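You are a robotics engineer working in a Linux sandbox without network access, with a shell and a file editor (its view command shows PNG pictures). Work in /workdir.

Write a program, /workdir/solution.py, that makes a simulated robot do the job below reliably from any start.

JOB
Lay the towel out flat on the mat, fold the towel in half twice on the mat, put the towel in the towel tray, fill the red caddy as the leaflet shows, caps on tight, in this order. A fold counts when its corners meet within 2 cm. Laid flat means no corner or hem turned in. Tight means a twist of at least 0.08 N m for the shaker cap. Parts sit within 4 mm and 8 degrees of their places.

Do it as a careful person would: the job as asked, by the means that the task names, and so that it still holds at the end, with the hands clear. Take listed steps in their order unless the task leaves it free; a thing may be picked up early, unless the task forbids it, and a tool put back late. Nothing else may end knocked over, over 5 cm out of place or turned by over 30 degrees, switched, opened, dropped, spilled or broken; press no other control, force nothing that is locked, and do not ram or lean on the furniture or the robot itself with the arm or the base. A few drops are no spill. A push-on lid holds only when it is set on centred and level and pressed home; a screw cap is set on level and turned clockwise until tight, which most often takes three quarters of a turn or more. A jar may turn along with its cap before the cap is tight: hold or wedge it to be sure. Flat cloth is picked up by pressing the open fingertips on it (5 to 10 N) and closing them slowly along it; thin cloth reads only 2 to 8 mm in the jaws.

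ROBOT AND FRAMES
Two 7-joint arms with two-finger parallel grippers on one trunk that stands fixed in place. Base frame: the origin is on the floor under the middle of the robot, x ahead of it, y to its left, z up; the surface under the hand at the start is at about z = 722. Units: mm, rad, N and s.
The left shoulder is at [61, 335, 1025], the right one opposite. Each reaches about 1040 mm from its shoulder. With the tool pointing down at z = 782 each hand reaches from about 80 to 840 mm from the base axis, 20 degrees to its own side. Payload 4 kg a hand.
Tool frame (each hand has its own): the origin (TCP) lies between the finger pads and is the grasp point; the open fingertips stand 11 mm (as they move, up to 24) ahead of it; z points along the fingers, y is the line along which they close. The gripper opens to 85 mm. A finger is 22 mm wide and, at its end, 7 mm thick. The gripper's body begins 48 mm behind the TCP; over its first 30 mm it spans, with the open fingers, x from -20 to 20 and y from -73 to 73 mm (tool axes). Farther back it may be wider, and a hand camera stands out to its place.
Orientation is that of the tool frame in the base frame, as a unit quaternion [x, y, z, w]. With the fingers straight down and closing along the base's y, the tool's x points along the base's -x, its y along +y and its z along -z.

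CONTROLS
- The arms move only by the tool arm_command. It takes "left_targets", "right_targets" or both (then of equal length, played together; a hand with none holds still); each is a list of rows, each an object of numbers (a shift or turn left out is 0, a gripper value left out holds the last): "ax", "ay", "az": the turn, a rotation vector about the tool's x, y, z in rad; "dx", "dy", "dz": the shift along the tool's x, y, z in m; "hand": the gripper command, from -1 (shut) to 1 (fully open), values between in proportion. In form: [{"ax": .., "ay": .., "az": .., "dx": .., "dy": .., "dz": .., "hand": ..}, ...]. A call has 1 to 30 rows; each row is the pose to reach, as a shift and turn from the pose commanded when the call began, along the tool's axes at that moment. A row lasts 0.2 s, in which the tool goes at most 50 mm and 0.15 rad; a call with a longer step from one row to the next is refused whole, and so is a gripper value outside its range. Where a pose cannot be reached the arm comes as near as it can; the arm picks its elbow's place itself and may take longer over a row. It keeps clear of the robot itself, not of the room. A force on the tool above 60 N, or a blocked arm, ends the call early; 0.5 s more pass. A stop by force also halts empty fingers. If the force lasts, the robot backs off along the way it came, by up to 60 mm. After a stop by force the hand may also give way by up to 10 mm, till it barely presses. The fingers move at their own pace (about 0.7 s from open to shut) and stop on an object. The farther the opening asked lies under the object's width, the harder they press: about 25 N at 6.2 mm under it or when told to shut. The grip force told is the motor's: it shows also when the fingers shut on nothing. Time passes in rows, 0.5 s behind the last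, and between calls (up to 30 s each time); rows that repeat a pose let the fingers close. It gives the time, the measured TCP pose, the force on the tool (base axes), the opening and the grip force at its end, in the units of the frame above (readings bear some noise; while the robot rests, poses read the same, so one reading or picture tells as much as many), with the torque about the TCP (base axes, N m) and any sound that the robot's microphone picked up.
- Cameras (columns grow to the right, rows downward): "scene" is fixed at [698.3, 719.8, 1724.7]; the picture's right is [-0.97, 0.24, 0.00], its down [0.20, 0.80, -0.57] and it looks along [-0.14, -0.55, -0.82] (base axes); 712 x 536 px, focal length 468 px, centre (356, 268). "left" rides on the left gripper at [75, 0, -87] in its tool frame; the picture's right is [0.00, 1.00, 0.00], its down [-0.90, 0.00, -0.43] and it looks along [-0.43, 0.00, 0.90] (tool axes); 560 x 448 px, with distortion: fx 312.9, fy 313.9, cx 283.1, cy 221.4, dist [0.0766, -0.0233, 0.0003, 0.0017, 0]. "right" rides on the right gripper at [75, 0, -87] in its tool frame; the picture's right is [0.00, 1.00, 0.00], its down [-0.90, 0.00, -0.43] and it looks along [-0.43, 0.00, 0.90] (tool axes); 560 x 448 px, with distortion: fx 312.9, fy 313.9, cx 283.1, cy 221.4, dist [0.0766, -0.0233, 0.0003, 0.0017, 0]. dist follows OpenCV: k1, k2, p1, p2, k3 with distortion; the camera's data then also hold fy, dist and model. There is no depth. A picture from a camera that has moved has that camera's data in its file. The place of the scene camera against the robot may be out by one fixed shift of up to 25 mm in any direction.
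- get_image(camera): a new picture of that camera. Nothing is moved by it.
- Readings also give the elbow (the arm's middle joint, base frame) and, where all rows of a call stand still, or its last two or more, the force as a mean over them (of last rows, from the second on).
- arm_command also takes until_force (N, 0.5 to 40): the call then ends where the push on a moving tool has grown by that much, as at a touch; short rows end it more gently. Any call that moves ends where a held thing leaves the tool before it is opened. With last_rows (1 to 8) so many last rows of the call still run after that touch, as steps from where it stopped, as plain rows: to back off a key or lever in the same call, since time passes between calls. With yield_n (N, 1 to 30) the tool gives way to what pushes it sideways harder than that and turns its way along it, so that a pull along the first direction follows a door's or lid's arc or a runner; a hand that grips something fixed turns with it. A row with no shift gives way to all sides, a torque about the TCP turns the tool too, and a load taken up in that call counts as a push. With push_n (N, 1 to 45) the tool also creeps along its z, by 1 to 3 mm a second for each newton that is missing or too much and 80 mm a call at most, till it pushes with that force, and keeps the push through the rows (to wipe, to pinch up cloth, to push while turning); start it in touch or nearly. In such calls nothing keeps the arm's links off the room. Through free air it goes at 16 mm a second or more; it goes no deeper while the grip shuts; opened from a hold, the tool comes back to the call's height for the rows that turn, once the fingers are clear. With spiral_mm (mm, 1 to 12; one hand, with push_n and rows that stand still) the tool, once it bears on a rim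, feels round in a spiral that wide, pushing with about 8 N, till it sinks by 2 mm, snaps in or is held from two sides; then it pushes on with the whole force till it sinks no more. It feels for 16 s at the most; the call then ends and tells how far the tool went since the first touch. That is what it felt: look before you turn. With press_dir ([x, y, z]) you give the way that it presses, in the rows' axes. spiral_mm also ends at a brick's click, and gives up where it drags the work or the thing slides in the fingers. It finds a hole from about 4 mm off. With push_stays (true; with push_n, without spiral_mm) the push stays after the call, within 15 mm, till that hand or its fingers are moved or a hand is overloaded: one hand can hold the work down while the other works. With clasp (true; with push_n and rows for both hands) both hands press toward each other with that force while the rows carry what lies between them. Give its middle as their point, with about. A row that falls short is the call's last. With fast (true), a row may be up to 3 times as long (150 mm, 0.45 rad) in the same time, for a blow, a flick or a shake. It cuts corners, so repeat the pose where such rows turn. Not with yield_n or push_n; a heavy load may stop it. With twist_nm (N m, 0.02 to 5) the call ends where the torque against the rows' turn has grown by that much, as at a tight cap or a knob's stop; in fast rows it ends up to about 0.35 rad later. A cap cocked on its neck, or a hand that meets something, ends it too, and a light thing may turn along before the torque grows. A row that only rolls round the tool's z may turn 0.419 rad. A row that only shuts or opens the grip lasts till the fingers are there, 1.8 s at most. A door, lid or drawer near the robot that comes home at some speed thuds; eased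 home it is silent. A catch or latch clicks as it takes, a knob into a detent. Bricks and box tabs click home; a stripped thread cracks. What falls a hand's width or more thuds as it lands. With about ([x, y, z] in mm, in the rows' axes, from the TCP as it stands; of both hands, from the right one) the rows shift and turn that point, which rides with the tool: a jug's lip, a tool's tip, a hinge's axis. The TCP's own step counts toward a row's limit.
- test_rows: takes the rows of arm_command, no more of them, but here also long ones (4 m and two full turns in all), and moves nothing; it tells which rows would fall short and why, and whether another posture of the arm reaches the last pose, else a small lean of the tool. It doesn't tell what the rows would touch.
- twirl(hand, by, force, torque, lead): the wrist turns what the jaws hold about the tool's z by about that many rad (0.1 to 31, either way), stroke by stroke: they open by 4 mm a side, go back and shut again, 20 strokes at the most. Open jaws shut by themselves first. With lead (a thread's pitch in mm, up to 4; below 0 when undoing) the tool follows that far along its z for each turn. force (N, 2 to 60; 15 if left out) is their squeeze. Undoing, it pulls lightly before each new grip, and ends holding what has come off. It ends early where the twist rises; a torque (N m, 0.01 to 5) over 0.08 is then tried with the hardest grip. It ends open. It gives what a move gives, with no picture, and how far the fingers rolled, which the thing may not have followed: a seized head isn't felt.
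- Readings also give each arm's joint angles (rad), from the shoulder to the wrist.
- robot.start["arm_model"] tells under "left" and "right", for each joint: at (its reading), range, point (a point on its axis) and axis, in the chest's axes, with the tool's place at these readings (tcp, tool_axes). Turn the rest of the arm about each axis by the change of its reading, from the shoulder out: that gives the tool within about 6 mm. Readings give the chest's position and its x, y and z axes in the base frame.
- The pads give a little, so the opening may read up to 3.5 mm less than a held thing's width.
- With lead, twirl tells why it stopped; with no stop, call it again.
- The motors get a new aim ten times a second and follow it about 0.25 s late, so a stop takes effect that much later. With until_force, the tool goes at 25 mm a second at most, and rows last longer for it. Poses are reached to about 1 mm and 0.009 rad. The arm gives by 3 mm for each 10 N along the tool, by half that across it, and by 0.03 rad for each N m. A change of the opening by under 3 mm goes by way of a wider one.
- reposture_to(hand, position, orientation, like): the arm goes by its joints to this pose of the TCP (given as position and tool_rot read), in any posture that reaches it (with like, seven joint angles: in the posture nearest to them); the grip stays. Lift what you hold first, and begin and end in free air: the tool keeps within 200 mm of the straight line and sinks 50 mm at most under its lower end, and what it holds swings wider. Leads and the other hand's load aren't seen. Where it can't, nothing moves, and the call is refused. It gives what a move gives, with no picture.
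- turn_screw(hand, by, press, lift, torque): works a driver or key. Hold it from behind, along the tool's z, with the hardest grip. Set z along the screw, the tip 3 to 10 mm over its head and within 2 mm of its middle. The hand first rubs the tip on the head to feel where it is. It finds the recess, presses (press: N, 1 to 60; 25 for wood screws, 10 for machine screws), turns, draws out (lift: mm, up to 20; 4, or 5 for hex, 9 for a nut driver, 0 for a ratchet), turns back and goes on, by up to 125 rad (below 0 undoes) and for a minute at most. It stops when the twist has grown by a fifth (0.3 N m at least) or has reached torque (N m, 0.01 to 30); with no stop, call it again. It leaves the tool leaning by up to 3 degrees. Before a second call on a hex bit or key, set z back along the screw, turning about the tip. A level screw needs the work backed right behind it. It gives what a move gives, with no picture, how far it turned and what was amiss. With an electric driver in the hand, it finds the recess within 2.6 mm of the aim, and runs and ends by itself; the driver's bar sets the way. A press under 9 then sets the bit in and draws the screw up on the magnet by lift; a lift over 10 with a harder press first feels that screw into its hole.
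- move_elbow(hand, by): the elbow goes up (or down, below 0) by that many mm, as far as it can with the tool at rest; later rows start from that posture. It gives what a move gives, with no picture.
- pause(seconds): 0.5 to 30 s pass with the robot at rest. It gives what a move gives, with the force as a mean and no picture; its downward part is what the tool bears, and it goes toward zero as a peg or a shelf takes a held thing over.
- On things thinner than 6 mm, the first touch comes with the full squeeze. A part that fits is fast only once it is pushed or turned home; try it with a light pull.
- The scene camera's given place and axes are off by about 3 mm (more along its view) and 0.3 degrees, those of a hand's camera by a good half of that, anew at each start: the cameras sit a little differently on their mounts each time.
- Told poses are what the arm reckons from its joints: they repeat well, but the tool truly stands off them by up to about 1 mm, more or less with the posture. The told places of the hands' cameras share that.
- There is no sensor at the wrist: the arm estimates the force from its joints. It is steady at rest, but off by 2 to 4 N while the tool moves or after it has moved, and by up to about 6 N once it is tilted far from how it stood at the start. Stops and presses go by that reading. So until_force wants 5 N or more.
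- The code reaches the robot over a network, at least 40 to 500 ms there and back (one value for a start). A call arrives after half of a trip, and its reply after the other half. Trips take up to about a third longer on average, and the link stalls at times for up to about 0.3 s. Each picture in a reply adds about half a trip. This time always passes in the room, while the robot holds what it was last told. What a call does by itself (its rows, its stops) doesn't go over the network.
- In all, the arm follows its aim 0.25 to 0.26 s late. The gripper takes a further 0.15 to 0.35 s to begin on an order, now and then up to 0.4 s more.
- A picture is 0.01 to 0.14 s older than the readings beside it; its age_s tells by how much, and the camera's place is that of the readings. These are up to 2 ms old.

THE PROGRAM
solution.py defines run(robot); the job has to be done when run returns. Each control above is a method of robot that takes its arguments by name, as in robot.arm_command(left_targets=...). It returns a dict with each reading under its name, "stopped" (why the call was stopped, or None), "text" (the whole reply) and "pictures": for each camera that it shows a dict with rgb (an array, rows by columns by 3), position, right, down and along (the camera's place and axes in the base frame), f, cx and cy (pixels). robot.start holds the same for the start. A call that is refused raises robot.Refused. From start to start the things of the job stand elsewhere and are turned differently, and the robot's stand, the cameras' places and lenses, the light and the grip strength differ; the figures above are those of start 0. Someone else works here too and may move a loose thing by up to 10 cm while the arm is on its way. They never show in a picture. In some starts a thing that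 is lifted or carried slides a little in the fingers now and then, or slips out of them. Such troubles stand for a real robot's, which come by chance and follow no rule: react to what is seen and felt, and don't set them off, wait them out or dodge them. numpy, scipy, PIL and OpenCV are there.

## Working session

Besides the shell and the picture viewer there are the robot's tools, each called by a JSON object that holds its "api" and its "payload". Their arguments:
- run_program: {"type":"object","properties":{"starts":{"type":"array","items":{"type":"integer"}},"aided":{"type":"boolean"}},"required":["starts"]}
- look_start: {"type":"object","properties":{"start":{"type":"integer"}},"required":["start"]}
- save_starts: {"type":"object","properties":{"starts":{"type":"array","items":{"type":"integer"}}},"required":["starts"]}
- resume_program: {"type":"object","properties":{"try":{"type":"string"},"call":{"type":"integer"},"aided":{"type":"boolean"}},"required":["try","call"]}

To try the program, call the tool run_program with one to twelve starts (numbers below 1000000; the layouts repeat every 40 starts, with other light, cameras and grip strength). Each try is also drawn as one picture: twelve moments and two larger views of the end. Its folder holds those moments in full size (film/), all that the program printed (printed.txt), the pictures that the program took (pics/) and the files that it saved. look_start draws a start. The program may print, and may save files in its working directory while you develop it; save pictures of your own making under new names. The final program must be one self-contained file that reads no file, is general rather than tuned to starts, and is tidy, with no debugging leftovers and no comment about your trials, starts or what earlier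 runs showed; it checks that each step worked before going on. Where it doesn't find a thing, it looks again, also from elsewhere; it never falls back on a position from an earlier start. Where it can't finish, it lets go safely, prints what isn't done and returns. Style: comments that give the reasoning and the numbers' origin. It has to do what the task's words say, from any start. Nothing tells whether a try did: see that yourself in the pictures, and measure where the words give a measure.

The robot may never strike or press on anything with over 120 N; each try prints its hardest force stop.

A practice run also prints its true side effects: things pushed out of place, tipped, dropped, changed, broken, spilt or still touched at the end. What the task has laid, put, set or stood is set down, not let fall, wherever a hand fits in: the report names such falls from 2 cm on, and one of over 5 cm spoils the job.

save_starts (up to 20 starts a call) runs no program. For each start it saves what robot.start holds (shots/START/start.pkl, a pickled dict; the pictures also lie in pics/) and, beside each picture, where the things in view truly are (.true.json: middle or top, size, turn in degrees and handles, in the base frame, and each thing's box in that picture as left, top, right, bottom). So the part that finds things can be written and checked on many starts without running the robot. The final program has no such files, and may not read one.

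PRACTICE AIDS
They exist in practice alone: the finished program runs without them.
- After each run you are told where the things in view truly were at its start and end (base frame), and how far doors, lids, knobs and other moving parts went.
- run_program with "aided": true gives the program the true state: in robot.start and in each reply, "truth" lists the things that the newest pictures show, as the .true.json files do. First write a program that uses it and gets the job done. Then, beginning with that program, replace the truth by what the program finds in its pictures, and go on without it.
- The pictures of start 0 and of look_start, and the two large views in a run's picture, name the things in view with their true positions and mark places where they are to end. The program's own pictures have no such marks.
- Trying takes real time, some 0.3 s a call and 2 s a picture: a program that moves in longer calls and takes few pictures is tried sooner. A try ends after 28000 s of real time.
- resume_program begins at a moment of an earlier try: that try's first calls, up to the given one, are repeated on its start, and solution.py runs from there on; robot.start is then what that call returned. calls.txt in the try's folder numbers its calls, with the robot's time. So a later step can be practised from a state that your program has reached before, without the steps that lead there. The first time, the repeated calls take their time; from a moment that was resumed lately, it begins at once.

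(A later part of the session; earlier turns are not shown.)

```bash
cd /workdir && cat dev/dbg.py dev/tdbg.py dev/e11.py dev/e12.py dev/mk.sh dev/sum.sh dev/show.py
```

```text
import time as _time
_play=Arms.play
_T0=_time.time()
_LOG=open('log.txt','w')
TRUTH={}
def log(*a):
    print(*a,file=_LOG,flush=True)
def R0(v): return np.round(np.asarray(v,float)).astype(int).tolist()
def R1(v): return np.round(np.asarray(v,float),1).tolist()
_N=[0]
def _dplay(self,paths,grips=None,**o):
    ok=_play(self,paths,grips,**o)
    s=' '.join('%s %s>%s w%.1f F%s'%(h[0],R0(p[-1][0]),R0(self.last[h+'_position']),self.width(h),R0(self.last[h+'_contact_force'])) for h,p in paths.items())
    ex=[l for l in self.last['text'].split('\n') if ':' not in l[:30] or 'sound' in l or 'heard' in l or 'stopped' in l]
    ex=[l.replace('approached as far as the arm can','')[:200] for l in ex if 'joints allow' not in l]
    log('  [%.0f|%.0f] n%d'%(self.last['time'],_time.time()-_T0,max(len(p) for p in paths.values())),s.replace(', ',','),o or '',ex or '')
    return ok
Arms.play=_dplay
def _dpic(self,camera):
    r=self.robot.get_image(camera=camera)
    for t in r.get('truth') or []: TRUTH[t['name']]=t
    t=truth_of(r,'towel'); _N[0]+=1
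    log('  pic',_N[0],camera,*(['T',str(R0(t['own_corners'])).replace(', ',','),t['lies_open'],t['top_z']] if t and _TOWEL[0] else []))
    return r['pictures'][camera]
_TOWEL=[True]
Arms.picture=_dpic
_rep=Arms.reposture
def _drep(self,hand,pos,rot):
    q=self.last[hand+'_joint angles']; ok=_rep(self,hand,pos,rot); log('  reposture',hand,R0(pos),q,'>',self.last[hand+'_joint angles'],ok); return ok
Arms.reposture=_drep
def truth_of(rep,name):
    for t in rep.get('truth') or []:
        if t['name']==name: return t
def _short(r):
    if isinstance(r,np.ndarray): return R1(r) if r.size<13 else 'array%s'%(r.shape,)
    if isinstance(r,float): return round(r,2)
    if isinstance(r,(list,tuple)): return [_short(x) for x in r][:8]
    if isinstance(r,dict): return {k:_short(v) for k,v in r.items()}
    if isinstance(r,(bool,int,str,np.bool_,type(None))): return r
    return getattr(r,'name',type(r).__name__)
def trace(cls,*names):
    for n in names:
        def mk(f,n):
            def g(self,*a,**k):
                log('>',n,*[_short(x) for x in a if not callable(x)])
                r=f(self,*a,**k); log('<',n,_short(r)); return r
            return g
        setattr(cls,n,mk(getattr(cls,n),n))
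import traceback
trace(Towel,'lift_heap','lowest_corner','find_diagonal','tauten','change_to_edge','draw_flat','take_edge','lift_middle')
trace(Kit,'set_aside','calibrate')
def own(): return np.array(TRUTH['towel']['own_corners'])
STATE={}
def hook(self,what,val):
    log('@',what,val)
    if what in('hang',): return
    self.arms.picture('right')
    if what=='hanging':
        C=own(); log('R  hang dz',R0([C[t,2]-C[b,2] for t,b in STATE['pairs']]),'w',[self.arms.width(h) for h in HANDS])
    if what=='laid': offsets('  laid')
    if what=='landed': self.arms.picture('left')
Towel.hook=hook
def offsets(name):
    C=own(); d=[norm(C[i]-C[j]) for i in range(4) for j in range(i)]
    log('R',name,[R0((C[t]-C[b])[:2]) for t,b in STATE['pairs']],'max',round(sorted(d)[1] if len(STATE['pairs'])==2 else max(d)),'open',TRUTH['towel']['lies_open'],'top',round(TRUTH['towel']['top_z']-722))
def flatness(o,tag):
    Q=o.quad(); gaps=[np.linalg.norm(o.points-q,axis=1).min() for q in Q]; sides=np.linalg.norm(Q-np.roll(Q,1,0),axis=1); C=own()
    log('R flat',tag,R0(gaps),R0(sorted(sides)),round(o.area/120000,3),TRUTH['towel']['lies_open'],round(TRUTH['towel']['top_z']-722),'err',R0([np.linalg.norm(Q-c[:2],axis=1).min() for c in C]))
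    return max(gaps)<9 and sorted(sides)[0]>280 and sorted(sides)[2]>375 and o.area>0.915*120000
def side_of(Q,way):
    k=max(range(4),key=lambda k:-left_of(unit(Q[(k+1)%4]-Q[k]))@way); return Q[k],Q[(k+1)%4]
X,Y=vec(1,0),vec(0,1)
def setup(robot):
    A=Arms(robot); views=[]
    for x in (420,720):
        A.travel({'left':A.look_pose('left',vec(x,330,MAT_Z),540,0.0),'right':A.look_pose('right',vec(x,-170,MAT_Z),540,0.0)})
        views+=[A.look(h) for h in HANDS]
    mat=find_mat(views); T=Towel(A,mat); K=Kit(A,mat)
    K.caddy=find_caddy(views)
    A.travel({'right':T.park('right')})
    if K.caddy is None: K.scan()
    if K.caddy is not None: K.calibrate()
    return A,T,K,Outline(views[2],z=735.0).middle
def run(robot):
    try: body(robot)
    except Exception: log('R EXC',traceback.format_exc()[-300:].replace('\n','|'))
def resumed(robot):
    s=dict(robot.start); s.update(robot.pause(seconds=0.5)); s['pictures']={}
    for h in HANDS+('scene',):
        r=robot.get_image(camera=h); s['pictures'][h]=r['pictures'][h]
        for t in r.get('truth') or []: TRUTH[t['name']]=t
    robot.start=s; A=Arms(robot); return A,Towel(A,vec(*TRUTH['mat']['top'][:2]))
def pairs2():
    C=own(); i=np.argsort(C[:,1]); r=sorted(i[:2],key=lambda k:C[k,2]); l=sorted(i[2:],key=lambda k:C[k,2])
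    STATE['pairs']=[(l[0],r[1]),(r[0],r[1]),(l[1],r[1])]
def mid(Q,w): return np.mean(side_of(Q,w),0)
def fold2(T,Q,push=18,op=60,inset=26,splay=0.22,lean=0.6):
    pairs2()
    if not T.lift_middle({'left':mid(Q,-X),'right':mid(Q,X)},op,inset,splay,push): return
    T.lay_down(vec(Q[:,0].mean(),T.mat[1]-115),-Y,140,lean,splay); T.release(-Y)
    o=T.survey(vec(Q[:,0].mean(),T.mat[1]-45),380); Q=o.quad(); offsets('fold2'); log('R  sides',R0(np.linalg.norm(Q-np.roll(Q,1,0),axis=1)))
    return Q
def transfer(T,Q,op=50,gap=5,push=12,inset=25,splay=0.3,lean=0.5):
    a,b=side_of(Q,-X); u=unit(b-a); n=left_of(u)
    ends={'left':a+u*inset,'right':b-u*inset}; out={'left':-u,'right':u}
    if not T.pinch({h:T.pinching(h,ends[h]+n*(op/2-gap),angle_of(out[h]),-splay) for h in HANDS},{h:n for h in HANDS},op,push): return
    tray=T.mat+vec(-90,-395)
    T.lay_down(tray-X*95,-X,185,lean,splay,floor=724,drag=25,clear=20); T.release(-X)
    T.survey(tray,350,'right'); offsets('tray')
VARIANTS=[(0.0,12.0,0.0),(np.pi/2,15.0,0.0),(np.pi/4,12.0,0.0),(0.0,12.0,60.0)]
def body(robot):
    A,T,K,heap=setup(robot)
    seed=int(robot.start['pictures']['scene']['position'][0]*10); log('R seed',seed%4,R0(T.mat))
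    def use(v): T.phi,T.sweep_in,T.drag=VARIANTS[v]
    A.travel({'left':A.look_pose('left',at(heap,735),420)})
    if not T.lift_heap(Outline(A.look('left'),z=735.0)): return
    w=T.find_diagonal('left'); v=seed%3; use(v)
    if not w or not T.change_to_edge(w): return
    if not T.draw_flat(1,170,['left']): return
    way=-1; centre=vec(max(T.near+197,520),T.lane)
    o=T.survey(centre,480); ok=flatness(o,'first%d'%v)
    for k in range(6):
        if k>=3 and ok: break
        v=(seed+k)%4; use(v)
        C=o.points[o.corners()]; i=np.argsort(-way*C[:,0])[:2]; r,l=C[i][np.argsort(C[i,1])]
        if not T.take_edge(r,l,way): return
        if not T.draw_flat(way,norm(T.tip('left')-T.tip('right'))): return
        o=T.survey(centre,480); ok=flatness(o,'v%d w%d'%(v,way)); way=-way
    Q=o.quad(); C=own(); far=np.argsort(-C[:,0])[:2]; near=np.argsort(C[:,0])[:2]
    far=far[np.argsort(-C[far,1])]; near=near[np.argsort(-C[near,1])]
    STATE['pairs']=[(far[0],near[0]),(far[1],near[1])]
    lean=(0.5,0.8)[seed%2]; log('R lean',lean)
    if not T.lift_middle(np.mean(side_of(Q,Y),0),np.mean(side_of(Q,-Y),0),50.0,0.0): return
    T.lay_down(HANDS,vec(450,T.lane),190,wrap(np.pi/2-angle_of(T.tip('left')-T.tip('right'))),lean); T.release(HANDS)
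    o=T.survey(vec(550,T.lane),380); Q=o.quad(); offsets('fold1'); log('R  sides',R0(np.linalg.norm(Q-np.roll(Q,1,0),axis=1)))
    STATE['pairs']=[(near[0],near[1]),(far[0],near[1]),(far[1],near[1])]
    if not T.lift_middle(np.mean(side_of(Q,-X),0),np.mean(side_of(Q,X),0),60.0,0.0): return
    T.lay_down(HANDS,vec(470,T.lane),140,wrap(np.pi/2-angle_of(T.tip('left')-T.tip('right'))),lean); T.release(HANDS)
    o=T.survey(vec(545,T.lane),320); Q=o.quad(); offsets('fold2'); log('R  sides',R0(np.linalg.norm(Q-np.roll(Q,1,0),axis=1)))
    a,b=side_of(Q,Y); n=left_of(unit(b-a)); inset=(9.0,-6.0)[seed//2%2]; log('R inset',inset)
    A.travel({'left':T.park('left')})
    if not T.pinch({'right':T.pinching('right',(a+b)/2+n*(30+inset),angle_of(left_of(n)))},{'right':n},60.0): return
    tray=T.mat+vec(-90,-395); spin=wrap(np.pi-angle_of(-n))
    T.lay_down(['right'],tray-X*55,160,spin,0.0,floor=726,drag=20)
    A.move('right',A.pos('right')-UP*5+vec(10,0,0)); T.unpinch({'right':-X},10,60); T.rise(['right'],100)
    T.survey(tray,350,'right'); offsets('tray')
def body(robot):
    A,T=resumed(robot)
    Q=fold2(T,Outline(A.look('left')).quad()); transfer(T,Q)
cd /workdir; cat src/[a-y]_*.py dev/dbg.py "$@" > solution.py; python3 -m py_compile solution.py && echo built
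cd /workdir; date; n=${2:-$(ls runs | tail -1 | cut -d_ -f1)}; for d in runs/${n}_*; do echo "== ${d#runs/} $(grep -o '^  \[[0-9|]*\]' $d/log.txt | tail -1) $(grep -c reposture $d/log.txt)rp $(grep -c 'out of reach' $d/log.txt)oor"; grep -E "${1:-^R}" $d/log.txt | cut -c1-${3:-150} | sed 's/, /,/g'; done
import sys,glob,os;sys.path.insert(0,'/workdir/dev')
from mont import *
# usage: show.py out cols scale  rundir:sel ...   sel = python slice on pictures after 000, optional cam prefix
out,cols,sc=sys.argv[1],int(sys.argv[2]),float(sys.argv[3])
ims=[];lab=[]
for a in sys.argv[4:]:
    d,_,sel=a.partition('@')
    fs=[f for f in sorted(glob.glob(f'/workdir/runs/{d}/pics/*.png')) if not os.path.basename(f).startswith('000')]
    if sel:
        if sel[0]=='#': 
            want=sel[1:].split(','); fs=[f for w in want for f in fs if int(os.path.basename(f).split('_')[0])==int(w)]
        elif sel[0] in 'lrs': 
            fs=[f for f in fs if os.path.basename(f).split('_')[1][0]==sel[0]]; sel=sel[1:]
        if sel and sel[0]!='#': fs=eval(f'fs[{sel}]') if ':' in sel else [fs[int(i)] for i in sel.split(',')]
    for f in fs:
        i=cv2.imread(f)
        if i.shape[1]!=560: i=cv2.resize(i,(560,422),interpolation=cv2.INTER_AREA)
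        ims.append(i);lab.append(f.split('/')[-3][4:]+' '+os.path.basename(f)[:-4])
mont(ims,cols,'/workdir/dev/'+out,sc,lab)
```

```bash
cd /workdir && cat src/e_shapes.py src/f_caddy.py
```

```text
# Colours by hue in degrees. The parts' paints lie 20 degrees or more apart in every light.
OTHER_COLOUR, WHITE, RED, ORANGE, YELLOW, GREEN, TEAL, BLUE, PURPLE = range(9)
HUES = {RED: (-20, 11), ORANGE: (11, 34), YELLOW: (34, 66), GREEN: (95, 163),
        TEAL: (163, 198), BLUE: (198, 236), PURPLE: (245, 310)}


def colours_of(rgb):
    """The colour of each pixel. White is told from the grey table, and the bag roll's blue from the
    paler mat, by their own levels in this picture."""
    hue, saturation, value = cv2.split(cv2.cvtColor(cv2.GaussianBlur(rgb, (0, 0), 0.7) / 255.0, cv2.COLOR_RGB2HSV))
    hue = (hue + 30.0) % 360.0 - 30.0
    colours = np.full(hue.shape, OTHER_COLOUR, np.uint8)
    for colour, (low, high) in HUES.items():
        colours[(hue >= low) & (hue < high) & (saturation > 0.3) & (value > 0.13)] = colour
    blue = colours == BLUE
    mat = np.median(saturation[blue]) if blue.sum() > 12000 else 0.36
    colours[blue & (saturation < mat + 0.06)] = OTHER_COLOUR
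    grey = saturation < 0.25
    if grey.any():
        colours[grey & (value > np.clip(1.45 * np.percentile(value[grey], 35), 0.4, 0.6))] = WHITE
    return colours


def edge_points(view, image, pixels, normals, reach, signed):
    """Moves each pixel along its normal to the strongest step of the image within `reach` pixels.
    Returns the new pixels and the steps' heights. With `signed`, only steps down count."""
    along = np.arange(-reach - 1.0, reach + 1.1, 0.5)
    spread = np.c_[-normals[:, 1], normals[:, 0]][:, None, None] * vec(-1.5, 0.0, 1.5)[:, None]
    probes = (pixels[:, None, None] + normals[:, None, None] * along[:, None, None] + spread).astype(np.float32)
    probes = probes.reshape(len(pixels), -1, 2)
    values = cv2.remap(image, probes[..., 0], probes[..., 1], cv2.INTER_CUBIC)
    values = values.reshape(len(pixels), len(along), 3, -1).mean(2)
    steps, along = values[:, :-4] - values[:, 4:], along[2:-2]
    steps = steps[..., 0] if signed else np.linalg.norm(steps, axis=2)
    best = np.clip(np.argmax(steps * np.exp(-0.5 * (along / reach) ** 2), 1), 1, len(along) - 2)
    before, peak, after = (steps[np.arange(len(pixels)), best + k] for k in (-1, 0, 1))
    offsets = along[best] + 0.25 * np.clip((before - after) / np.minimum(before - 2 * peak + after, -1e-3), -2.0, 2.0)
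    return pixels + normals * offsets[:, None], np.where(view.hidden(pixels), 0.0, peak)


class Part:
    """A thing's shape: a profile of (height, radius, colour up to the next entry), swept round a
    circle or, for a box, round a rectangle. Its own frame lies at its middle with z up."""

    def __init__(self, name, profile, box=None):
        self.name, self.box = name, box
        self.height = max(z for z, _, _ in profile)
        self.radius = max(r for _, r, _ in profile) * (norm(box) if box else 1.0)
        section = np.array([heading(a) for a in np.arange(24) * np.pi / 12])
        facing = section
        if box:
            section = section / np.abs(section).max(1, keepdims=True)
            facing, section = np.trunc(section * 1.001), section * box
        self.vertices = np.vstack([np.c_[section * r, np.full(24, z - self.height / 2)] for z, r, _ in profile if r])
        rows = []
        for (z0, r0, colour), (z1, r1, _) in zip(profile, profile[1:] + profile[:1]):
            length = np.hypot(z1 - z0, (r1 - r0) * (np.mean(box) if box else 1.0))
            if colour is None:
                continue
            count = int(np.ceil(length / 7.0))
            for k, t in enumerate((np.arange(count) + 0.5) / count):
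                r, some = r0 + (r1 - r0) * t, slice(k % 2, None, 2)
                normals = np.c_[facing[some] * (z1 - z0), np.full(12, r0 - r1)]
                rows.append(np.c_[section[some] * r, np.full(12, z0 + (z1 - z0) * t - self.height / 2),
                                  normals / np.linalg.norm(normals, axis=1, keepdims=True),
                                  np.full(12, r * length / count), np.full(12, colour)])
        rows = np.vstack(rows)
        self.points, self.normals, self.areas, self.colours = rows[:, :3], rows[:, 3:6], rows[:, 6], rows[:, 7].astype(int)
        self.paints = np.setdiff1d(self.colours, [OTHER_COLOUR])

    def rests(self, upright):
        """The orientations in which it may stand, or lie, on the table."""
        yaws = np.arange(24) * np.pi / 12
        if upright:
            return [turn(UP * yaw) for yaw in (yaws[:12] if self.box else yaws[:1])]
        sides = [vec(0.0, np.pi / 2, 0.0)] + ([vec(np.pi / 2, 0.0, 0.0)] if self.box else [])
        return [turn(UP * yaw) @ turn(side) for side in sides for yaw in (yaws[:12] if self.box else yaws)]

    def likeness(self, views, centres, rot):
        """For each centre, the share of the surface that has its colour in the pictures, less the
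        share of a halo round it that has those colours too. 1 is a perfect match."""
        total, count = np.zeros(len(centres)), np.zeros(len(centres))
        points, normals, vertices = self.points @ rot.T, self.normals @ rot.T, self.vertices @ rot.T
        # White walls are in shade and look like the table. A label tells more than white does, and
        # its hole is all that tells the tape from the towel.
        worth = self.areas * np.select([self.colours == WHITE, self.colours == OTHER_COLOUR], [normals[:, 2] > 0.35, 8.0], 2.0)
        round_about = np.array([heading(a) for a in np.arange(12) * np.pi / 6])
        for view in views:
            eye = view.origin - centres
            eye /= np.linalg.norm(eye, axis=1, keepdims=True)
            weights = np.maximum(eye @ normals.T, 0.0) * worth
            colours, seen = view.colours_at(centres[:, None] + points)
            match = np.sum(weights * seen * (colours == self.colours), 1) / (np.sum(weights * seen, 1) + 1e-9)
            across = np.cross(eye, view.axes[1])
            across /= np.linalg.norm(across, axis=1, keepdims=True)
            ways = round_about @ np.stack([across, np.cross(eye, across)], 1)
            halo, _ = view.colours_at(centres[:, None] + vertices[np.argmax(ways @ vertices.T, 2)] + ways * 4.5)
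            in_view = np.sum(weights * seen, 1) > 0.7 * np.sum(weights, 1)
            total += in_view * (match - 0.7 * np.isin(halo, self.paints).mean(1))
            count += in_view
        return total / np.maximum(count, min(len(views), 2) * 0.7 + 0.3)

    def search(self, views, places, floor, upright=True):
        """The likeliest pose over these places on the table: (likeness, centre, orientation)."""
        best, rests = (-1.0, None, None), self.rests(upright)
        for rot in rests:
            centres = np.c_[places, np.full(len(places), floor - (self.vertices @ rot[2]).min())]
            # Only where some picture shows its colour on a point that faces up is it worth the whole test.
            probes = self.points[np.argsort(-(self.normals + 0.01 * self.points) @ rot[2])[:24:5]] @ rot.T
            hits = sum(np.isin(view.colours_at(centres[:, None] + probes)[0], self.paints).sum(1) for view in views)
            order = np.argsort(-hits)[:1500]
            centres = centres[order[hits[order] >= 2]]
            if len(centres):
                scores = self.likeness(views, centres, rot)
                best = max(best, (scores.max(), centres[np.argmax(scores)], rot), key=lambda b: b[0])
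        if best[1] is not None:
            centres = best[1] + np.c_[grid((-4.0, -4.0), (4.1, 4.1), 1.0), np.zeros(81)]
            scores = self.likeness(views, centres, best[2])
            best = (scores.max(), centres[scores > scores.max() - 0.02].mean(0), best[2])
        return best

    def silhouette(self, view, centre, rot):
        """Points in the part's frame along its outline in this picture, and the outline's normals there."""
        pixels = view.project(centre + self.vertices @ rot.T)
        hull = cv2.convexHull(pixels.astype(np.float32), returnPoints=False)[:, 0]
        hull = np.r_[hull, hull[0]]
        steps = np.diff(pixels[hull], axis=0)
        along = np.r_[0.0, np.cumsum(np.linalg.norm(steps, axis=1))]
        marks = (np.arange(60) + 0.5) / 60 * along[-1]
        steps = steps[np.searchsorted(along, marks) - 1]
        return (np.stack([np.interp(marks, along, self.vertices[hull, i]) for i in range(3)], 1),
                np.c_[steps[:, 1], -steps[:, 0]] / np.linalg.norm(steps, axis=1, keepdims=True))

    def refine(self, views, centre, rot):
        """Fits the outline to the pictures' edges by a level shift and a turn. Returns the centre,
        the orientation and the share of the outline that has an edge within a pixel."""
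        def posed(x):
            return centre + at(x, 0.0), turn(UP * x[2] / 30.0) @ rot
        x = np.zeros(4)     # the last lets the outline swell, so that blur doesn't pull it to one side
        for reach in (6.0, 4.0, 2.5):
            pos, now = posed(x)
            marks = []
            for view in views:
                points, normals = self.silhouette(view, pos, now)
                found, steps = edge_points(view, view.rgb, view.project(pos + points @ now.T), normals, reach, False)
                marks.append((view, points, normals, found, np.clip(steps / 30.0 - 0.2, 0.0, 1.0)))

            def misfit(x):
                pos, now = posed(x)
                return np.concatenate([(np.sum((view.project(pos + points @ now.T) - found) * normals, 1) + x[3]) * weights
                                       for view, points, normals, found, weights in marks] + [x * (0.1, 0.1, 0.1, 1.0)])
            fit = least_squares(misfit, x, loss="cauchy", f_scale=0.3 * reach, max_nfev=15)
            x = fit.x
        weights = np.concatenate([mark[4] for mark in marks])
        return (*posed(x), float(np.mean((weights > 0.1) & (np.abs(fit.fun[:-4]) < 1.5 * weights))))


# Heights and radii in mm, measured in pictures from the side and from above.
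ABSORBER = Part("absorber bottle", [(0, 0, WHITE), (0, 22, WHITE), (20, 22, ORANGE), (47, 22, WHITE), (53, 22, WHITE),
                                    (63, 13.7, WHITE), (75, 13.7, WHITE), (75, 0, None)])
EYEWASH = Part("eyewash bottle", [(0, 0, WHITE), (0, 18, WHITE), (23, 18, GREEN), (47, 18, WHITE), (53, 18, WHITE),
                                  (64, 9, WHITE), (75, 9, WHITE), (75, 0, None)])
BAG_ROLL = Part("bag roll", [(0, 0, BLUE), (0, 15, BLUE), (24, 15, WHITE), (46, 15, BLUE), (69, 15, BLUE),
                             (70, 14, BLUE), (70, 0, None)])
TUBE = Part("test strip tube", [(0, 0, PURPLE), (0, 10, PURPLE), (50, 10, WHITE), (50, 11, WHITE),
                                (59, 11, WHITE), (60, 10, WHITE), (60, 0, None)])
TAPE = Part("hazard tape", [(0, 15, YELLOW), (0, 27, YELLOW), (18, 27, YELLOW), (18, 15, None),
                            (18, 9, OTHER_COLOUR), (18, 0, None)])
GLOVES = Part("glove pack", [(0, 0, TEAL), (0, 1, TEAL), (60, 1, TEAL), (60, 0, None)], box=(12.5, 22.5))
SHAKER_CAP = Part("shaker cap", [(0, 0, ORANGE), (0, 18.3, ORANGE), (13, 18.3, ORANGE), (15, 17, ORANGE), (15, 0, None)])
DUST_CAP = Part("dust cap", [(0, 0, GREEN), (0, 13.5, GREEN), (12, 13, GREEN), (20, 11, GREEN), (20, 0, None)])
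PARTS = (TAPE, ABSORBER, EYEWASH, BAG_ROLL, GLOVES, TUBE, SHAKER_CAP, DUST_CAP)


# The caddy in its own frame: x along it, y toward the back row, z up from its foot. Measured by
# fitting pictures from several sides; the pockets are about 1.5 mm wider than their parts.
CADDY_FLOOR, CADDY_TOP = 5.0, 25.0
PLACES = {TAPE: (-59.0, -28.3), ABSORBER: (-52.0, 28.0), EYEWASH: (12.0, 28.0), BAG_ROLL: (64.0, 28.0),
          GLOVES: (14.0, -28.2), TUBE: (66.0, -28.0)}
POCKET_RADII = {ABSORBER: 22.8, EYEWASH: 18.7, BAG_ROLL: 15.8, TUBE: 10.8}
BOTTLE_OF = {SHAKER_CAP: ABSORBER, DUST_CAP: EYEWASH}
BLOCKS = (((-90.0, 2.0), (90.0, 60.0), CADDY_TOP), ((42.0, -60.0), (90.0, 2.0), CADDY_TOP),
          ((-3.0, -56.0), (31.0, -2.0), 20.0), ((-90.0, -60.0), (42.0, 2.0), CADDY_FLOOR))


def caddy_edges(filled):
    """Points along the edges of the caddy's upper faces, and the level way out over each edge."""
    rows = []
    for a, b, z in (((90, 60), (-90, 60), CADDY_TOP), ((-90, 60), (-90, 2), CADDY_TOP), ((-90, 2), (-10, 2), CADDY_TOP),
                    ((42, 2), (42, -60), CADDY_TOP), ((42, -60), (90, -60), CADDY_TOP), ((90, -60), (90, 60), CADDY_TOP),
                    ((-90, -15), (-90, -60), CADDY_FLOOR), ((-90, -60), (-10, -60), CADDY_FLOOR)):
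        a, b = at(a, z), at(b, z)
        rows += [np.r_[p, np.cross(unit(b - a), UP)] for p in np.linspace(a, b, int(norm(b - a) / 4.0))[1:-1]]
    for part, radius in POCKET_RADII.items():
        if part not in filled:
            ways = [at(heading(a), 0.0) for a in np.arange(32) * np.pi / 16]
            rows += [np.r_[at(PLACES[part], CADDY_TOP) + way * radius, -way] for way in ways]
    return np.array(rows)[:, :3], np.array(rows)[:, 3:]


def fit_caddy(views, pose, filled=(), calibrate=False):
    """Fits the caddy's edges, at each of which the red gets weaker. With `calibrate` the camera's error
    is fitted too: it turns with the hand from picture to picture, while the caddy stays.
    Returns the pose, the share of the edges that were found, and that error."""
    points, outward = caddy_edges(filled)
    redness = [v.rgb[..., 0] - 0.5 * (v.rgb[..., 1] + v.rgb[..., 2]) for v in views]
    # Pixels of misfit per unit of each unknown: the caddy stands on the table, or at most 2 mm higher
    # on the mat, and a camera is a few mm off.
    doubt = np.r_[0.0, 0.0, 1.0, 0.5, 0.5, 0.0, np.full(3, 0.4), np.full(3, 0.8)] if calibrate else vec(0, 0, 3, 3, 3, 0)

    def posed(x):
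        return pose[0] + x[:3], turn(x[3:6] / 100.0) @ pose[1], [v.corrected(x[6:]) if calibrate else v for v in views]
    x = np.zeros(len(doubt))
    for reach in (9.0, 6.0, 4.0, 2.0, 2.0):
        pos, rot, now = posed(x)
        marks = []
        for view, image in zip(now, redness):
            edges = pos + points @ rot.T
            pixels = view.project(edges)
            along = view.project(edges + np.cross(UP, outward) @ rot.T) - pixels
            normals = np.c_[-along[:, 1], along[:, 0]] / (np.linalg.norm(along, axis=1, keepdims=True) + 1e-9)
            found, steps = edge_points(view, image, pixels, normals, reach, True)
            marks.append((found, normals, steps > 8.0, ~view.hidden(pixels)))

        def misfit(x):
            pos, rot, now = posed(x)
            return np.concatenate([np.sum((view.project(pos + points @ rot.T) - found) * normals, 1)[strong]
                                   for view, (found, normals, strong, _) in zip(now, marks)])
        # The pull of the doubts must not fade as that of outlying edges does.
        weights = 1.0 / np.sqrt(1.0 + (misfit(x) / (0.5 * reach)) ** 2)
        for _ in range(2):
            x = least_squares(lambda x: np.r_[misfit(x) * weights, x * (doubt + 0.01)], x, max_nfev=6).x
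            weights = 1.0 / np.sqrt(1.0 + (misfit(x) / (0.2 * reach)) ** 2)
    share = np.sum(np.abs(misfit(x)) < 1.0) / max(sum(mark[3].sum() for mark in marks), 0.6 * len(points))
    return posed(x)[:2], float(share), x[6:]


def find_caddy(views, filled=()):
    """The caddy's pose from the red patch in the pictures, or None. Of the two ways round that the
    patch allows, the one with more edges wins."""
    chart = Chart((100.0, -200.0), (1050.0, 850.0), 2.0)
    points = np.dstack([chart.xy, np.full(chart.xy.shape[:2], TABLE_Z + 18.0)])
    patches = []
    for view in views:
        colours, seen = view.colours_at(points)
        labels, count = ndimage.label(ndimage.binary_closing(colours == RED, iterations=2))
        if count:
            patch = labels == 1 + np.argmax(np.bincount(labels.ravel())[1:])
            if seen[ndimage.binary_dilation(patch, iterations=2)].all():
                middle, size, angle = cv2.minAreaRect(chart.xy[patch].astype(np.float32))
                patches.append((norm(np.sort(size) - (120.0, 180.0)), view, middle, np.radians(angle + 90.0 * (size[0] < size[1]))))
    if not patches:
        return None
    off, view, middle, yaw = min(patches, key=lambda patch: patch[0])
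    fits = [fit_caddy([view], (at(middle, TABLE_Z + 0.5), turn(UP * (yaw + flip))), filled) for flip in (0.0, np.pi)]
    pose, share, _ = max(fits, key=lambda fit: fit[1])
    return pose if off < 35.0 and share > 0.4 else None
```

```bash
cd /workdir && cat src/g_kit.py dev/kdbg.py dev/f2.py; ls runs
```

```text
# How far above its foot each part is gripped: as high as its straight wall allows, so that the
# fingers stay above the pocket.
GRIP_HEIGHT = {TAPE: 0.0, ABSORBER: 41.0, EYEWASH: 41.0, BAG_ROLL: 50.0, GLOVES: 44.0, TUBE: 46.0,
               SHAKER_CAP: 0.0, DUST_CAP: 0.0}
PAD = 11.0              # the grip point lies this far behind the fingertips
CARRY_Z = TABLE_Z + 112.0   # a carried part's lowest point clears the capped bottles by 2 cm
ROOM = 7.0              # the open fingers stand this far off each side of a part


class Lost(Exception):
    """The part isn't where it was taken to be; it has to be looked for again."""


def tips_ahead(opening):
    """The fingers swing on 57 mm links, so their tips come forward as they close."""
    return FINGERTIP - 13.0 * (opening / FULL_OPEN) ** 2.6


def hand_clearance(pos, rot, opening, points):
    """The least distance from the points to the hand, taken as boxes round the fingertips, the
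    fingers, the body and the camera."""
    local = (points - pos) @ rot
    boxes = (((-11.0, -opening / 2 - 9.0, -12.0), (11.0, opening / 2 + 9.0, tips_ahead(opening))),
             ((-20.0, -opening / 2 - 30.0, -48.0), (20.0, opening / 2 + 30.0, -12.0)),
             ((-36.0, -73.0, -200.0), (36.0, 73.0, -48.0)), ((30.0, -35.0, -125.0), (100.0, 35.0, -65.0)))
    return min(np.linalg.norm(np.maximum(np.maximum(low - local, local - high), 0.0), axis=1).min() for low, high in boxes)


class Kit:
    """Finds the parts and fills the caddy. All of it lies on the left, so the left hand works alone."""

    def __init__(self, arms, mat):
        self.arms, self.mat, self.kin = arms, mat, arms.kin["left"]
        self.caddy = None
        self.loose = {}         # part: (centre, orientation)
        self.filled = []
        self.held = None        # the held part's centre and orientation in the tool frame
        self.low, self.high = mat + (-290.0, -MAT_SIZE[1] / 2), mat + (320.0, 620.0)

    # Looking.

    def past_mat(self, xy):
        """How far a place lies outside the mat; below 0 inside."""
        return np.max(np.abs(xy[..., :2] - self.mat) - MAT_SIZE / 2, axis=-1)

    def floor(self, xy):
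        return MAT_Z if self.past_mat(xy) < 0.0 else TABLE_Z

    def scan(self, rows=(440.0, 130.0)):
        """Pictures all over the left of the table; finds the caddy and every part not yet in it."""
        arms, views = self.arms, []
        spots = [(x, y) for k, y in enumerate(rows) for x in (-170.0, 20.0, 200.0)[::(-1) ** k]]
        for spot in spots:
            arms.travel({"left": arms.look_pose("left", at(self.mat + spot, MAT_Z), 450.0)}, {"left": FULL_OPEN})
            views.append(arms.look("left"))
        self.caddy = find_caddy(views, self.filled) or self.caddy
        self.loose = self.find_parts(views, [p for p in PARTS if p not in self.filled], grid(self.low, self.high, 5.0))

    def find_parts(self, views, wanted, places):
        """The surest finds come first and claim their ground, since a bottle's label alone looks like a cap."""
        found = {}
        taken = [(self.seat(p)[0], p.radius) for p in self.filled]
        for upright, least in ((True, 0.55), (False, 0.5), (True, 0.3)):
            while True:
                free = places
                for centre, radius in taken:
                    free = free[np.linalg.norm(free - centre[:2], axis=1) > radius + 8.0]
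                finds = sorted(((*p.search(views, free, TABLE_Z + 1.0, upright), p) for p in wanted if p not in found),
                               key=lambda find: -find[0])
                finds = [find for find in finds if find[0] > least]
                clash = False
                for _, centre, rot, part in finds:
                    if any(norm((centre - c)[:2]) < r + 7.0 for c, r in taken):
                        clash = True
                    else:
                        found[part] = (centre, rot)
                        taken.append((centre, part.radius))
                if not clash:
                    break
        return found

    def overhead(self, point, distance, rot, rows=(90.0, 200.0)):
        """The TCP's place from which the camera, at this orientation of the tool, sees a point as
        nearly from above as these picture rows allow."""
        place, axes, focal, middle = self.arms.mount["left"]
        down = axes @ rot.T @ -UP
        row = np.clip(middle + focal * down[1] / max(down[2], 0.1), *rows)
        return point - rot @ (place + unit(axes[2] + axes[1] * (row - middle) / focal) * distance)

    def calibrate(self):
        """The camera sits 1 to 4 mm off its told place, which is more than the pockets forgive."""
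        arms, views = self.arms, []
        middle = self.caddy[0] + UP * CADDY_TOP
        for side, distance, row in ((-1.45, 270.0, 130.0), (0.0, 190.0, 130.0), (0.0, 290.0, 210.0), (1.45, 270.0, 130.0)):
            rot = tool(angle_of(middle - self.kin.shoulder) + side)
            pos = self.overhead(middle, distance, rot, (row, row))
            if self.kin.reaches(pos, rot):
                arms.travel({"left": (pos, rot)}, {"left": FULL_OPEN})
                views.append(View(arms.picture("left")))
        pose = find_caddy(views[:1], self.filled) or self.caddy
        pose, share, error = fit_caddy(views, pose, self.filled, calibrate=True)
        if share < 0.75 or len(views) < 3:
            return False
        self.caddy, arms.camera_error["left"] = pose, error
        return True

    def look_at_caddy(self, rot):
        """Fits the caddy anew, also with a part in the hand. Returns how far it has moved."""
        arms, before = self.arms, self.caddy
        for distance in (290.0, 430.0):
            pos = self.overhead(before[0] + UP * CADDY_TOP, distance, rot, (100.0, 110.0))
            arms.travel({"left": (pos, rot) if self.kin.reaches(pos, rot) else arms.look_pose("left", before[0], distance, row=100.0)})
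            view = arms.look("left")
            view.last_row = 195.0 if self.held else view.last_row
            pose, share, _ = fit_caddy([view], before, self.filled)
            pose = pose if share > 0.6 else find_caddy([view], self.filled)
            if pose:
                self.caddy = pose
                return norm(pose[0] - before[0]) + 100.0 * norm(rotvec_of(pose[1] @ before[1].T))
        raise Lost("the caddy isn't where it was")

    def seat(self, part):
        """Centre and orientation of a part in its place in the caddy."""
        pos, rot = self.caddy
        if part in BOTTLE_OF:       # the cap's top is 2 mm thick
            local = at(PLACES[BOTTLE_OF[part]], CADDY_FLOOR + BOTTLE_OF[part].height + 2.0 - part.height / 2)
        else:
            local = at(PLACES[part], CADDY_FLOOR + part.height / 2)
        return pos + rot @ local, rot

    # Planning.

    def obstacles(self, but=()):
        """Points on the caddy and the parts."""
        poses = {**self.loose, **{p: self.seat(p) for p in self.filled}}
        clouds = [centre + part.vertices @ rot.T for part, (centre, rot) in poses.items() if part not in but]
        clouds += [centre + part.points[::2] @ rot.T for part, (centre, rot) in poses.items() if part not in but]
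        tops = [np.c_[g, np.full(len(g), z)] for low, high, z in BLOCKS for g in [grid(low, np.add(high, 0.1), 6.0)]]
        return np.vstack(clouds + [self.caddy[0] + np.vstack(tops) @ self.caddy[1].T])

    def holds_of(self, part, centre, rot, leans, points):
        """The ways to hold a part that rests at this pose, as (cost, lean, width, TCP, orientation). The fingers
        close level and across the part, and may lean about that line."""
        upright = rot[2, 2] > 0.7
        if not upright:
            yaws = angle_of(rot[:, 2]) + vec(0.0, np.pi)
        elif part.box:
            yaws = angle_of(rot[:, 1]) + np.arange(4) * np.pi / 2
        else:
            yaws = np.arange(24) * np.pi / 12 + angle_of(self.caddy[1][:, 0])
        floor = centre[2] + (part.vertices @ rot[2]).min()
        holds = []
        for lean, yaw in itertools.product(leans, yaws):
            now = tool(yaw, heading(yaw) * lean)
            width = np.ptp(part.vertices @ rot.T @ now[:, 1])
            point = centre + rot[:, 2] * (max(GRIP_HEIGHT[part], 0.0 if upright else part.height / 2) - part.height / 2)
            # The lower corner of a fingertip, 22 mm wide, stays 2.5 mm above the table.
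            point[2] = max(point[2], floor + 2.5 + PAD * np.cos(lean) + 11.0 * abs(np.sin(lean)))
            pos = point - now[:, 2] * (tips_ahead(width) - PAD)
            if self.kin.reaches(pos, now, 0.15) and self.kin.reaches(pos + UP * 115.0, now, 0.15):
                gap = hand_clearance(pos, now, width + 2 * ROOM, points)
                aside = abs(wrap(yaw - angle_of(centre - self.kin.shoulder)))
                if gap > 1.0 and aside < 2.4:
                    holds.append((3.0 * abs(lean) + 0.2 * aside ** 2 + 0.25 * max(14.0 - gap, 0.0) + 0.1 * width,
                                  lean, width, pos, now))
        return sorted(holds, key=lambda hold: hold[0])

    def plan(self, part, goal, leans):
        """The best pair of a hold where the part is and one at the goal that are the same hold of the
        part: (TCP, orientation) of the first and the orientation of the second. None if there is none."""
        centre, rot = self.loose[part]
        points = self.obstacles([part, BOTTLE_OF.get(part)] if goal[0][2] > TABLE_Z + 60.0 else [part])
        pairs = []
        for cost, lean, width, pos, now in self.holds_of(part, centre, rot, leans, self.obstacles([part])):
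            if rot[2, 2] < 0.7:     # standing it up swings the hand by a right angle
                lean += np.sign(now[:, 0] @ at(rot[:, 2], 0.0)) * np.pi / 2
            if -0.61 < lean < 1.2 and all(abs(lean - pair[1]) > 0.01 or abs(width - pair[2]) > 5.0 for pair in pairs):
                pairs.append((cost, lean, width, pos, now))
        pairs = [(cost + end[0], pos, now, end[4]) for cost, lean, width, pos, now in pairs
                 for end in self.holds_of(part, *goal, [lean], points) if abs(end[2] - width) < 5.0]
        return min(pairs, key=lambda pair: pair[0])[1:] if pairs else None

    def free_spots(self, part, least_y):
        """Places on level ground with room for the fingers all round, the handiest first."""
        spots = grid((self.low[0] + 55.0, least_y), self.high - 80.0, 15.0)
        spots = spots[np.abs(self.past_mat(spots)) > part.radius + 14.0]
        points = np.vstack([self.obstacles([part])[::3, :2], self.avoid])
        gaps = np.array([np.linalg.norm(points - spot, axis=1).min() for spot in spots]) - part.radius
        reach = np.linalg.norm(spots - self.kin.shoulder[:2], axis=1)
        cost = 6.0 * np.maximum(75.0 - gaps, 0.0) + np.abs(reach - 560.0) + 0.3 * np.linalg.norm(spots - self.loose[part][0][:2], axis=1)
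        return [spots[i] for i in np.argsort(cost) if gaps[i] > 25.0][:12]

    avoid = np.zeros((0, 2))

    # Handling.

    def sight(self, part, rot, distance):
        """Looks at a loose part from above and notes its pose. Returns how far it has moved."""
        arms, (centre, turned) = self.arms, self.loose[part]
        pos = self.overhead(centre, distance, rot)
        arms.travel({"left": (pos, rot) if self.kin.reaches(pos, rot) else arms.look_pose("left", centre, distance)}, {"left": FULL_OPEN})
        view = arms.look("left")
        likeness, found, now = part.search([view], grid(centre[:2] - 16.0, centre[:2] + 16.1, 4.0), self.floor(centre), turned[2, 2] > 0.7)
        if likeness < 0.25:
            found, now = centre, turned
        found, now, share = part.refine([view], found, now)
        if share < 0.55:
            raise Lost("the %s isn't where it was" % part.name)
        self.loose[part] = (found, now)
        return norm(found - centre)

    def pick(self, part, goal, leans):
        """Takes a part so that it can be put at the goal. Returns the tool's orientation there."""
        arms = self.arms
        plan = self.plan(part, goal, leans)
        if plan:
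            self.sight(part, plan[1], 220.0)
            plan = self.plan(part, goal, leans)
        if not plan:
            return None
        pos, rot, end = plan
        centre, turned = self.loose[part]
        width = np.ptp(part.vertices @ turned.T @ rot[:, 1])
        above = pos + UP * max(centre[2] + (part.vertices @ turned[2]).max() + 45.0 - pos[2], 60.0)
        arms.travel({"left": (at(pos, max(above[2], TABLE_Z + 125.0)), rot)})
        # Someone may have moved it meanwhile.
        if part.likeness([arms.look("left")], centre[None], turned)[0] < 0.2:
            raise Lost("the %s has moved" % part.name)
        arms.move("left", above, grip=width + 2 * ROOM)
        if not arms.move("left", pos, step=6.0, until_force=9.0):
            arms.move("left", above + UP * 30.0)
            raise Lost("the fingers met something beside the %s" % part.name)
        arms.grip("left", 0.0)
        if not -5.0 < arms.width("left") - width < 2.5:
            self.let_go(width)
            raise Lost("the fingers missed the %s" % part.name)
        pos, rot = arms.pose("left")
        # The closing fingers have pushed it to their middle.
        self.held = (rot.T @ (centre - pos) * (1.0, 0.0, 1.0), width)
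        del self.loose[part]
        self.carry(part, at(pos, pos[2] + CARRY_Z - TABLE_Z), rot)
        return end

    def carry(self, part, pos, rot):
        self.arms.travel({"left": (pos, rot)})
        if self.arms.width("left") < self.held[1] - 6.0:
            self.held = None
            raise Lost("the %s slipped out of the fingers" % part.name)

    def let_go(self, width):
        arms = self.arms
        arms.grip("left", width + 9.0)
        arms.move("left", at(arms.pos("left"), max(arms.pos("left")[2] + 45.0, TABLE_Z + 125.0)))
        self.held = None

    def lower(self, part, centre, rot, clear):
        """Brings the held part over `centre` and lowers it till it bears. Returns how far above
        that place it stopped."""
        arms = self.arms
        pos = centre - rot @ self.held[0]
        self.carry(part, at(pos, max(pos[2] + CARRY_Z - centre[2] + part.height / 2, pos[2] + clear)), rot)
        self.carry(part, pos + UP * clear, rot)
        arms.move("left", pos - UP * 5.0, step=2.5, until_force=6.0)
        return arms.pos("left")[2] - pos[2]

    def set_aside(self, part, least_y):
        """Stands a part upright on a free spot."""
        for spot in self.free_spots(part, least_y):
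            yaw = angle_of(spot - self.kin.shoulder[:2]) + np.pi / 2
            goal = (at(spot, self.floor(spot) + part.height / 2), turn(UP * yaw))
            rot = self.pick(part, goal, np.arange(-0.4, 1.11, 0.1))
            if rot is not None:
                self.lower(part, goal[0], rot, 14.0)
                self.let_go(self.held[1])
                self.loose[part] = goal
                return
        raise Failed("the hand can't take the %s where it is" % part.name)

    def fetch(self, part, leans):
        """Takes a part for its place. One that lies, leans on the mat's edge or is too far for that
        hold is first stood on a better spot."""
        for _ in range(3):
            centre, rot = self.loose[part]
            if rot[2, 2] > 0.7 and abs(self.past_mat(centre)) > part.radius + 5.0:
                end = self.pick(part, self.seat(part), leans)
                if end is not None:
                    return end
            self.set_aside(part, self.mat[1] - 60.0)
        raise Failed("the hand can't bring the %s to its place" % part.name)

    def insert(self, part):
        arms = self.arms
        rot = self.fetch(part, np.arange(-0.4, 0.41, 0.1))
        self.look_at_caddy(rot)
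        depth = 28.0 if part is TAPE else 20.0
        high = self.lower(part, self.seat(part)[0], rot, depth + 10.0)
        for search in ({}, {"spiral_mm": 3.0}):
          if high > 5.0:
            arms.play({"left": [arms.pose("left")] * 6}, push_n=10.0, press_dir=(rot.T @ -UP).tolist(), **search)
            high = arms.pos("left")[2] - (self.seat(part)[0] - rot @ self.held[0])[2]
        self.let_go(self.held[1])
        self.filled.append(part)
        return high
import json,traceback
_TOWEL[0]=False
trace(Kit,'sight','calibrate','look_at_caddy','lower','set_aside','insert')
def true_local(name):
    c=TRUTH['spill kit caddy']; t=TRUTH[name]; u=heading(np.radians(c['yaw'])); d=vec(*t['centre'][:2])-c['centre'][:2]
    return R1([d@u,d@left_of(u),t['foot_top_z'][0]-c['centre'][2]+16,t['tilt'],t['yaw']])
def start_kit(robot):
    A=Arms(robot)
    for t in robot.start.get('truth') or []: TRUTH[t['name']]=t
    K=Kit(A,vec(*TRUTH['mat']['top'][:2]))
    A.travel({'right':(vec(430,-430,1080),tool(0.0))})
    return A,K
def scan(K):
    K.scan(); log('R scan',{p.name[:5]:(round(norm(c[:2]-TRUTH[p.name]['centre'][:2])) if p.name in TRUTH else -1,round(r[2,2])) for p,(c,r) in K.loose.items()})
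def run(robot):
    try: body(robot)
    except Exception: log('R EXC',traceback.format_exc()[-500:])
META=[]
def khook(self,part,centre,rot):
    A=self.arms; A.picture('left'); p,R=A.pose('left')
    META.append(dict(n=_N[0],part=part.name,pos=p.tolist(),rot=R.tolist(),held=self.held[0].tolist(),goal=centre.tolist(),err=A.camera_error['left'].tolist(),caddy=[self.caddy[0].tolist(),self.caddy[1].tolist()],filled=[q.name for q in self.filled],truth=TRUTH.get(part.name)))
    json.dump(META,open('meta.json','w'))
Kit.hook=khook
def tr(*names):
    return [(n[:5],true_local(n)) for n in names]
def txt(r): return [l for l in r['text'].split('\n') if not re.match(r'(left|right|time|chest)[_ :]',l)]
import re
def attempt(K,f,part):
    for k in range(3):
        try:
            if part not in K.loose: log('R missing',part.name); return
            return f(part)
        except Lost as e: log('R lost',e); scan(K)
        except Failed as e: log('R failed',e); return
def body(robot):
    A,K=start_kit(robot); scan(K); log('R cal',K.calibrate(),R1(A.camera_error['left']))
    variant=int(robot.start['pictures']['scene']['position'][0]*10)%2
    def ins(part):
        h=K.insert(part); A.picture('left'); log('R in',part.name[:6],round(h,1),true_local(part.name))
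    for part in PARTS[:6]: attempt(K,ins,part)
    def state(w,cap):
        A.picture('left'); log('R',w,'z',round(A.pos('left')[2]-z0[0],1),'F',R0(A.force('left')),'Tz',A.last['left_torque'][2],true_local(cap.name),true_local(BOTTLE_OF[cap].name)[3:],txt(A.last))
    z0=[0]
    def cap(part):
        rot=K.fetch(part,[0.0]); K.look_at_caddy(rot); z0[0]=(K.seat(part)[0]-rot@K.held[0])[2]
        K.lower(part,K.seat(part)[0],rot,24.0); state('touch',part)
        if part is DUST_CAP:
            for f in (10,20,30): A.play({'left':[A.pose('left')]*8},push_n=f); state('push%d'%f,part)
        elif variant==0:
            for k in range(3):
                A.last=robot.twirl(hand='left',by=4.0,force=20,torque=0.12,lead=3.0); state('twirl',part)
        else:
            for k in range(5):
                p,R=A.pose('left'); A.play({'left':[(p,R)]*3+[(p,R@turn([0,0,0.2*i])) for i in range(1,9)]},push_n=12,twist_nm=0.15); state('turn',part)
                A.grip('left',45); A.play({'left':A.line('left',A.pos('left'),R)}); A.grip('left',0)
        K.let_go(K.held[1]); K.filled.append(part); state('end',part)
    for part in PARTS[6:]: attempt(K,cap,part)
    A.travel({'left':A.look_pose('left',K.caddy[0],400)}); A.picture('left')
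002_start1
004_start0
005_start10
005_start3
006_start10
006_start18
006_start21
007_start1
007_start18
007_start21
007_start25
008_start18
009_start18
010_start18
011_start18
012_start18
013_start18
014_start18
015_start18
016_start18
017_start0
017_start1
017_start10
017_start16
017_start18
017_start20
017_start21
017_start25
017_start32
017_start33
017_start36
017_start7
018_start0
018_start1
018_start10
018_start16
018_start18
018_start20
018_start21
018_start25
018_start32
018_start33
018_start36
018_start7
019_start107
019_start117
019_start123
019_start140
019_start40
019_start41
019_start53
019_start65
019_start72
019_start74
019_start86
019_start94
020_start40
020_start41
020_start53
020_start65
020_start72
020_start94
021_start41
021_start74
021_start86
021_start94
022_start0
022_start1
022_start10
022_start16
022_start18
022_start20
022_start21
022_start25
022_start32
022_start33
022_start36
022_start7
023_start0
024_start0
```

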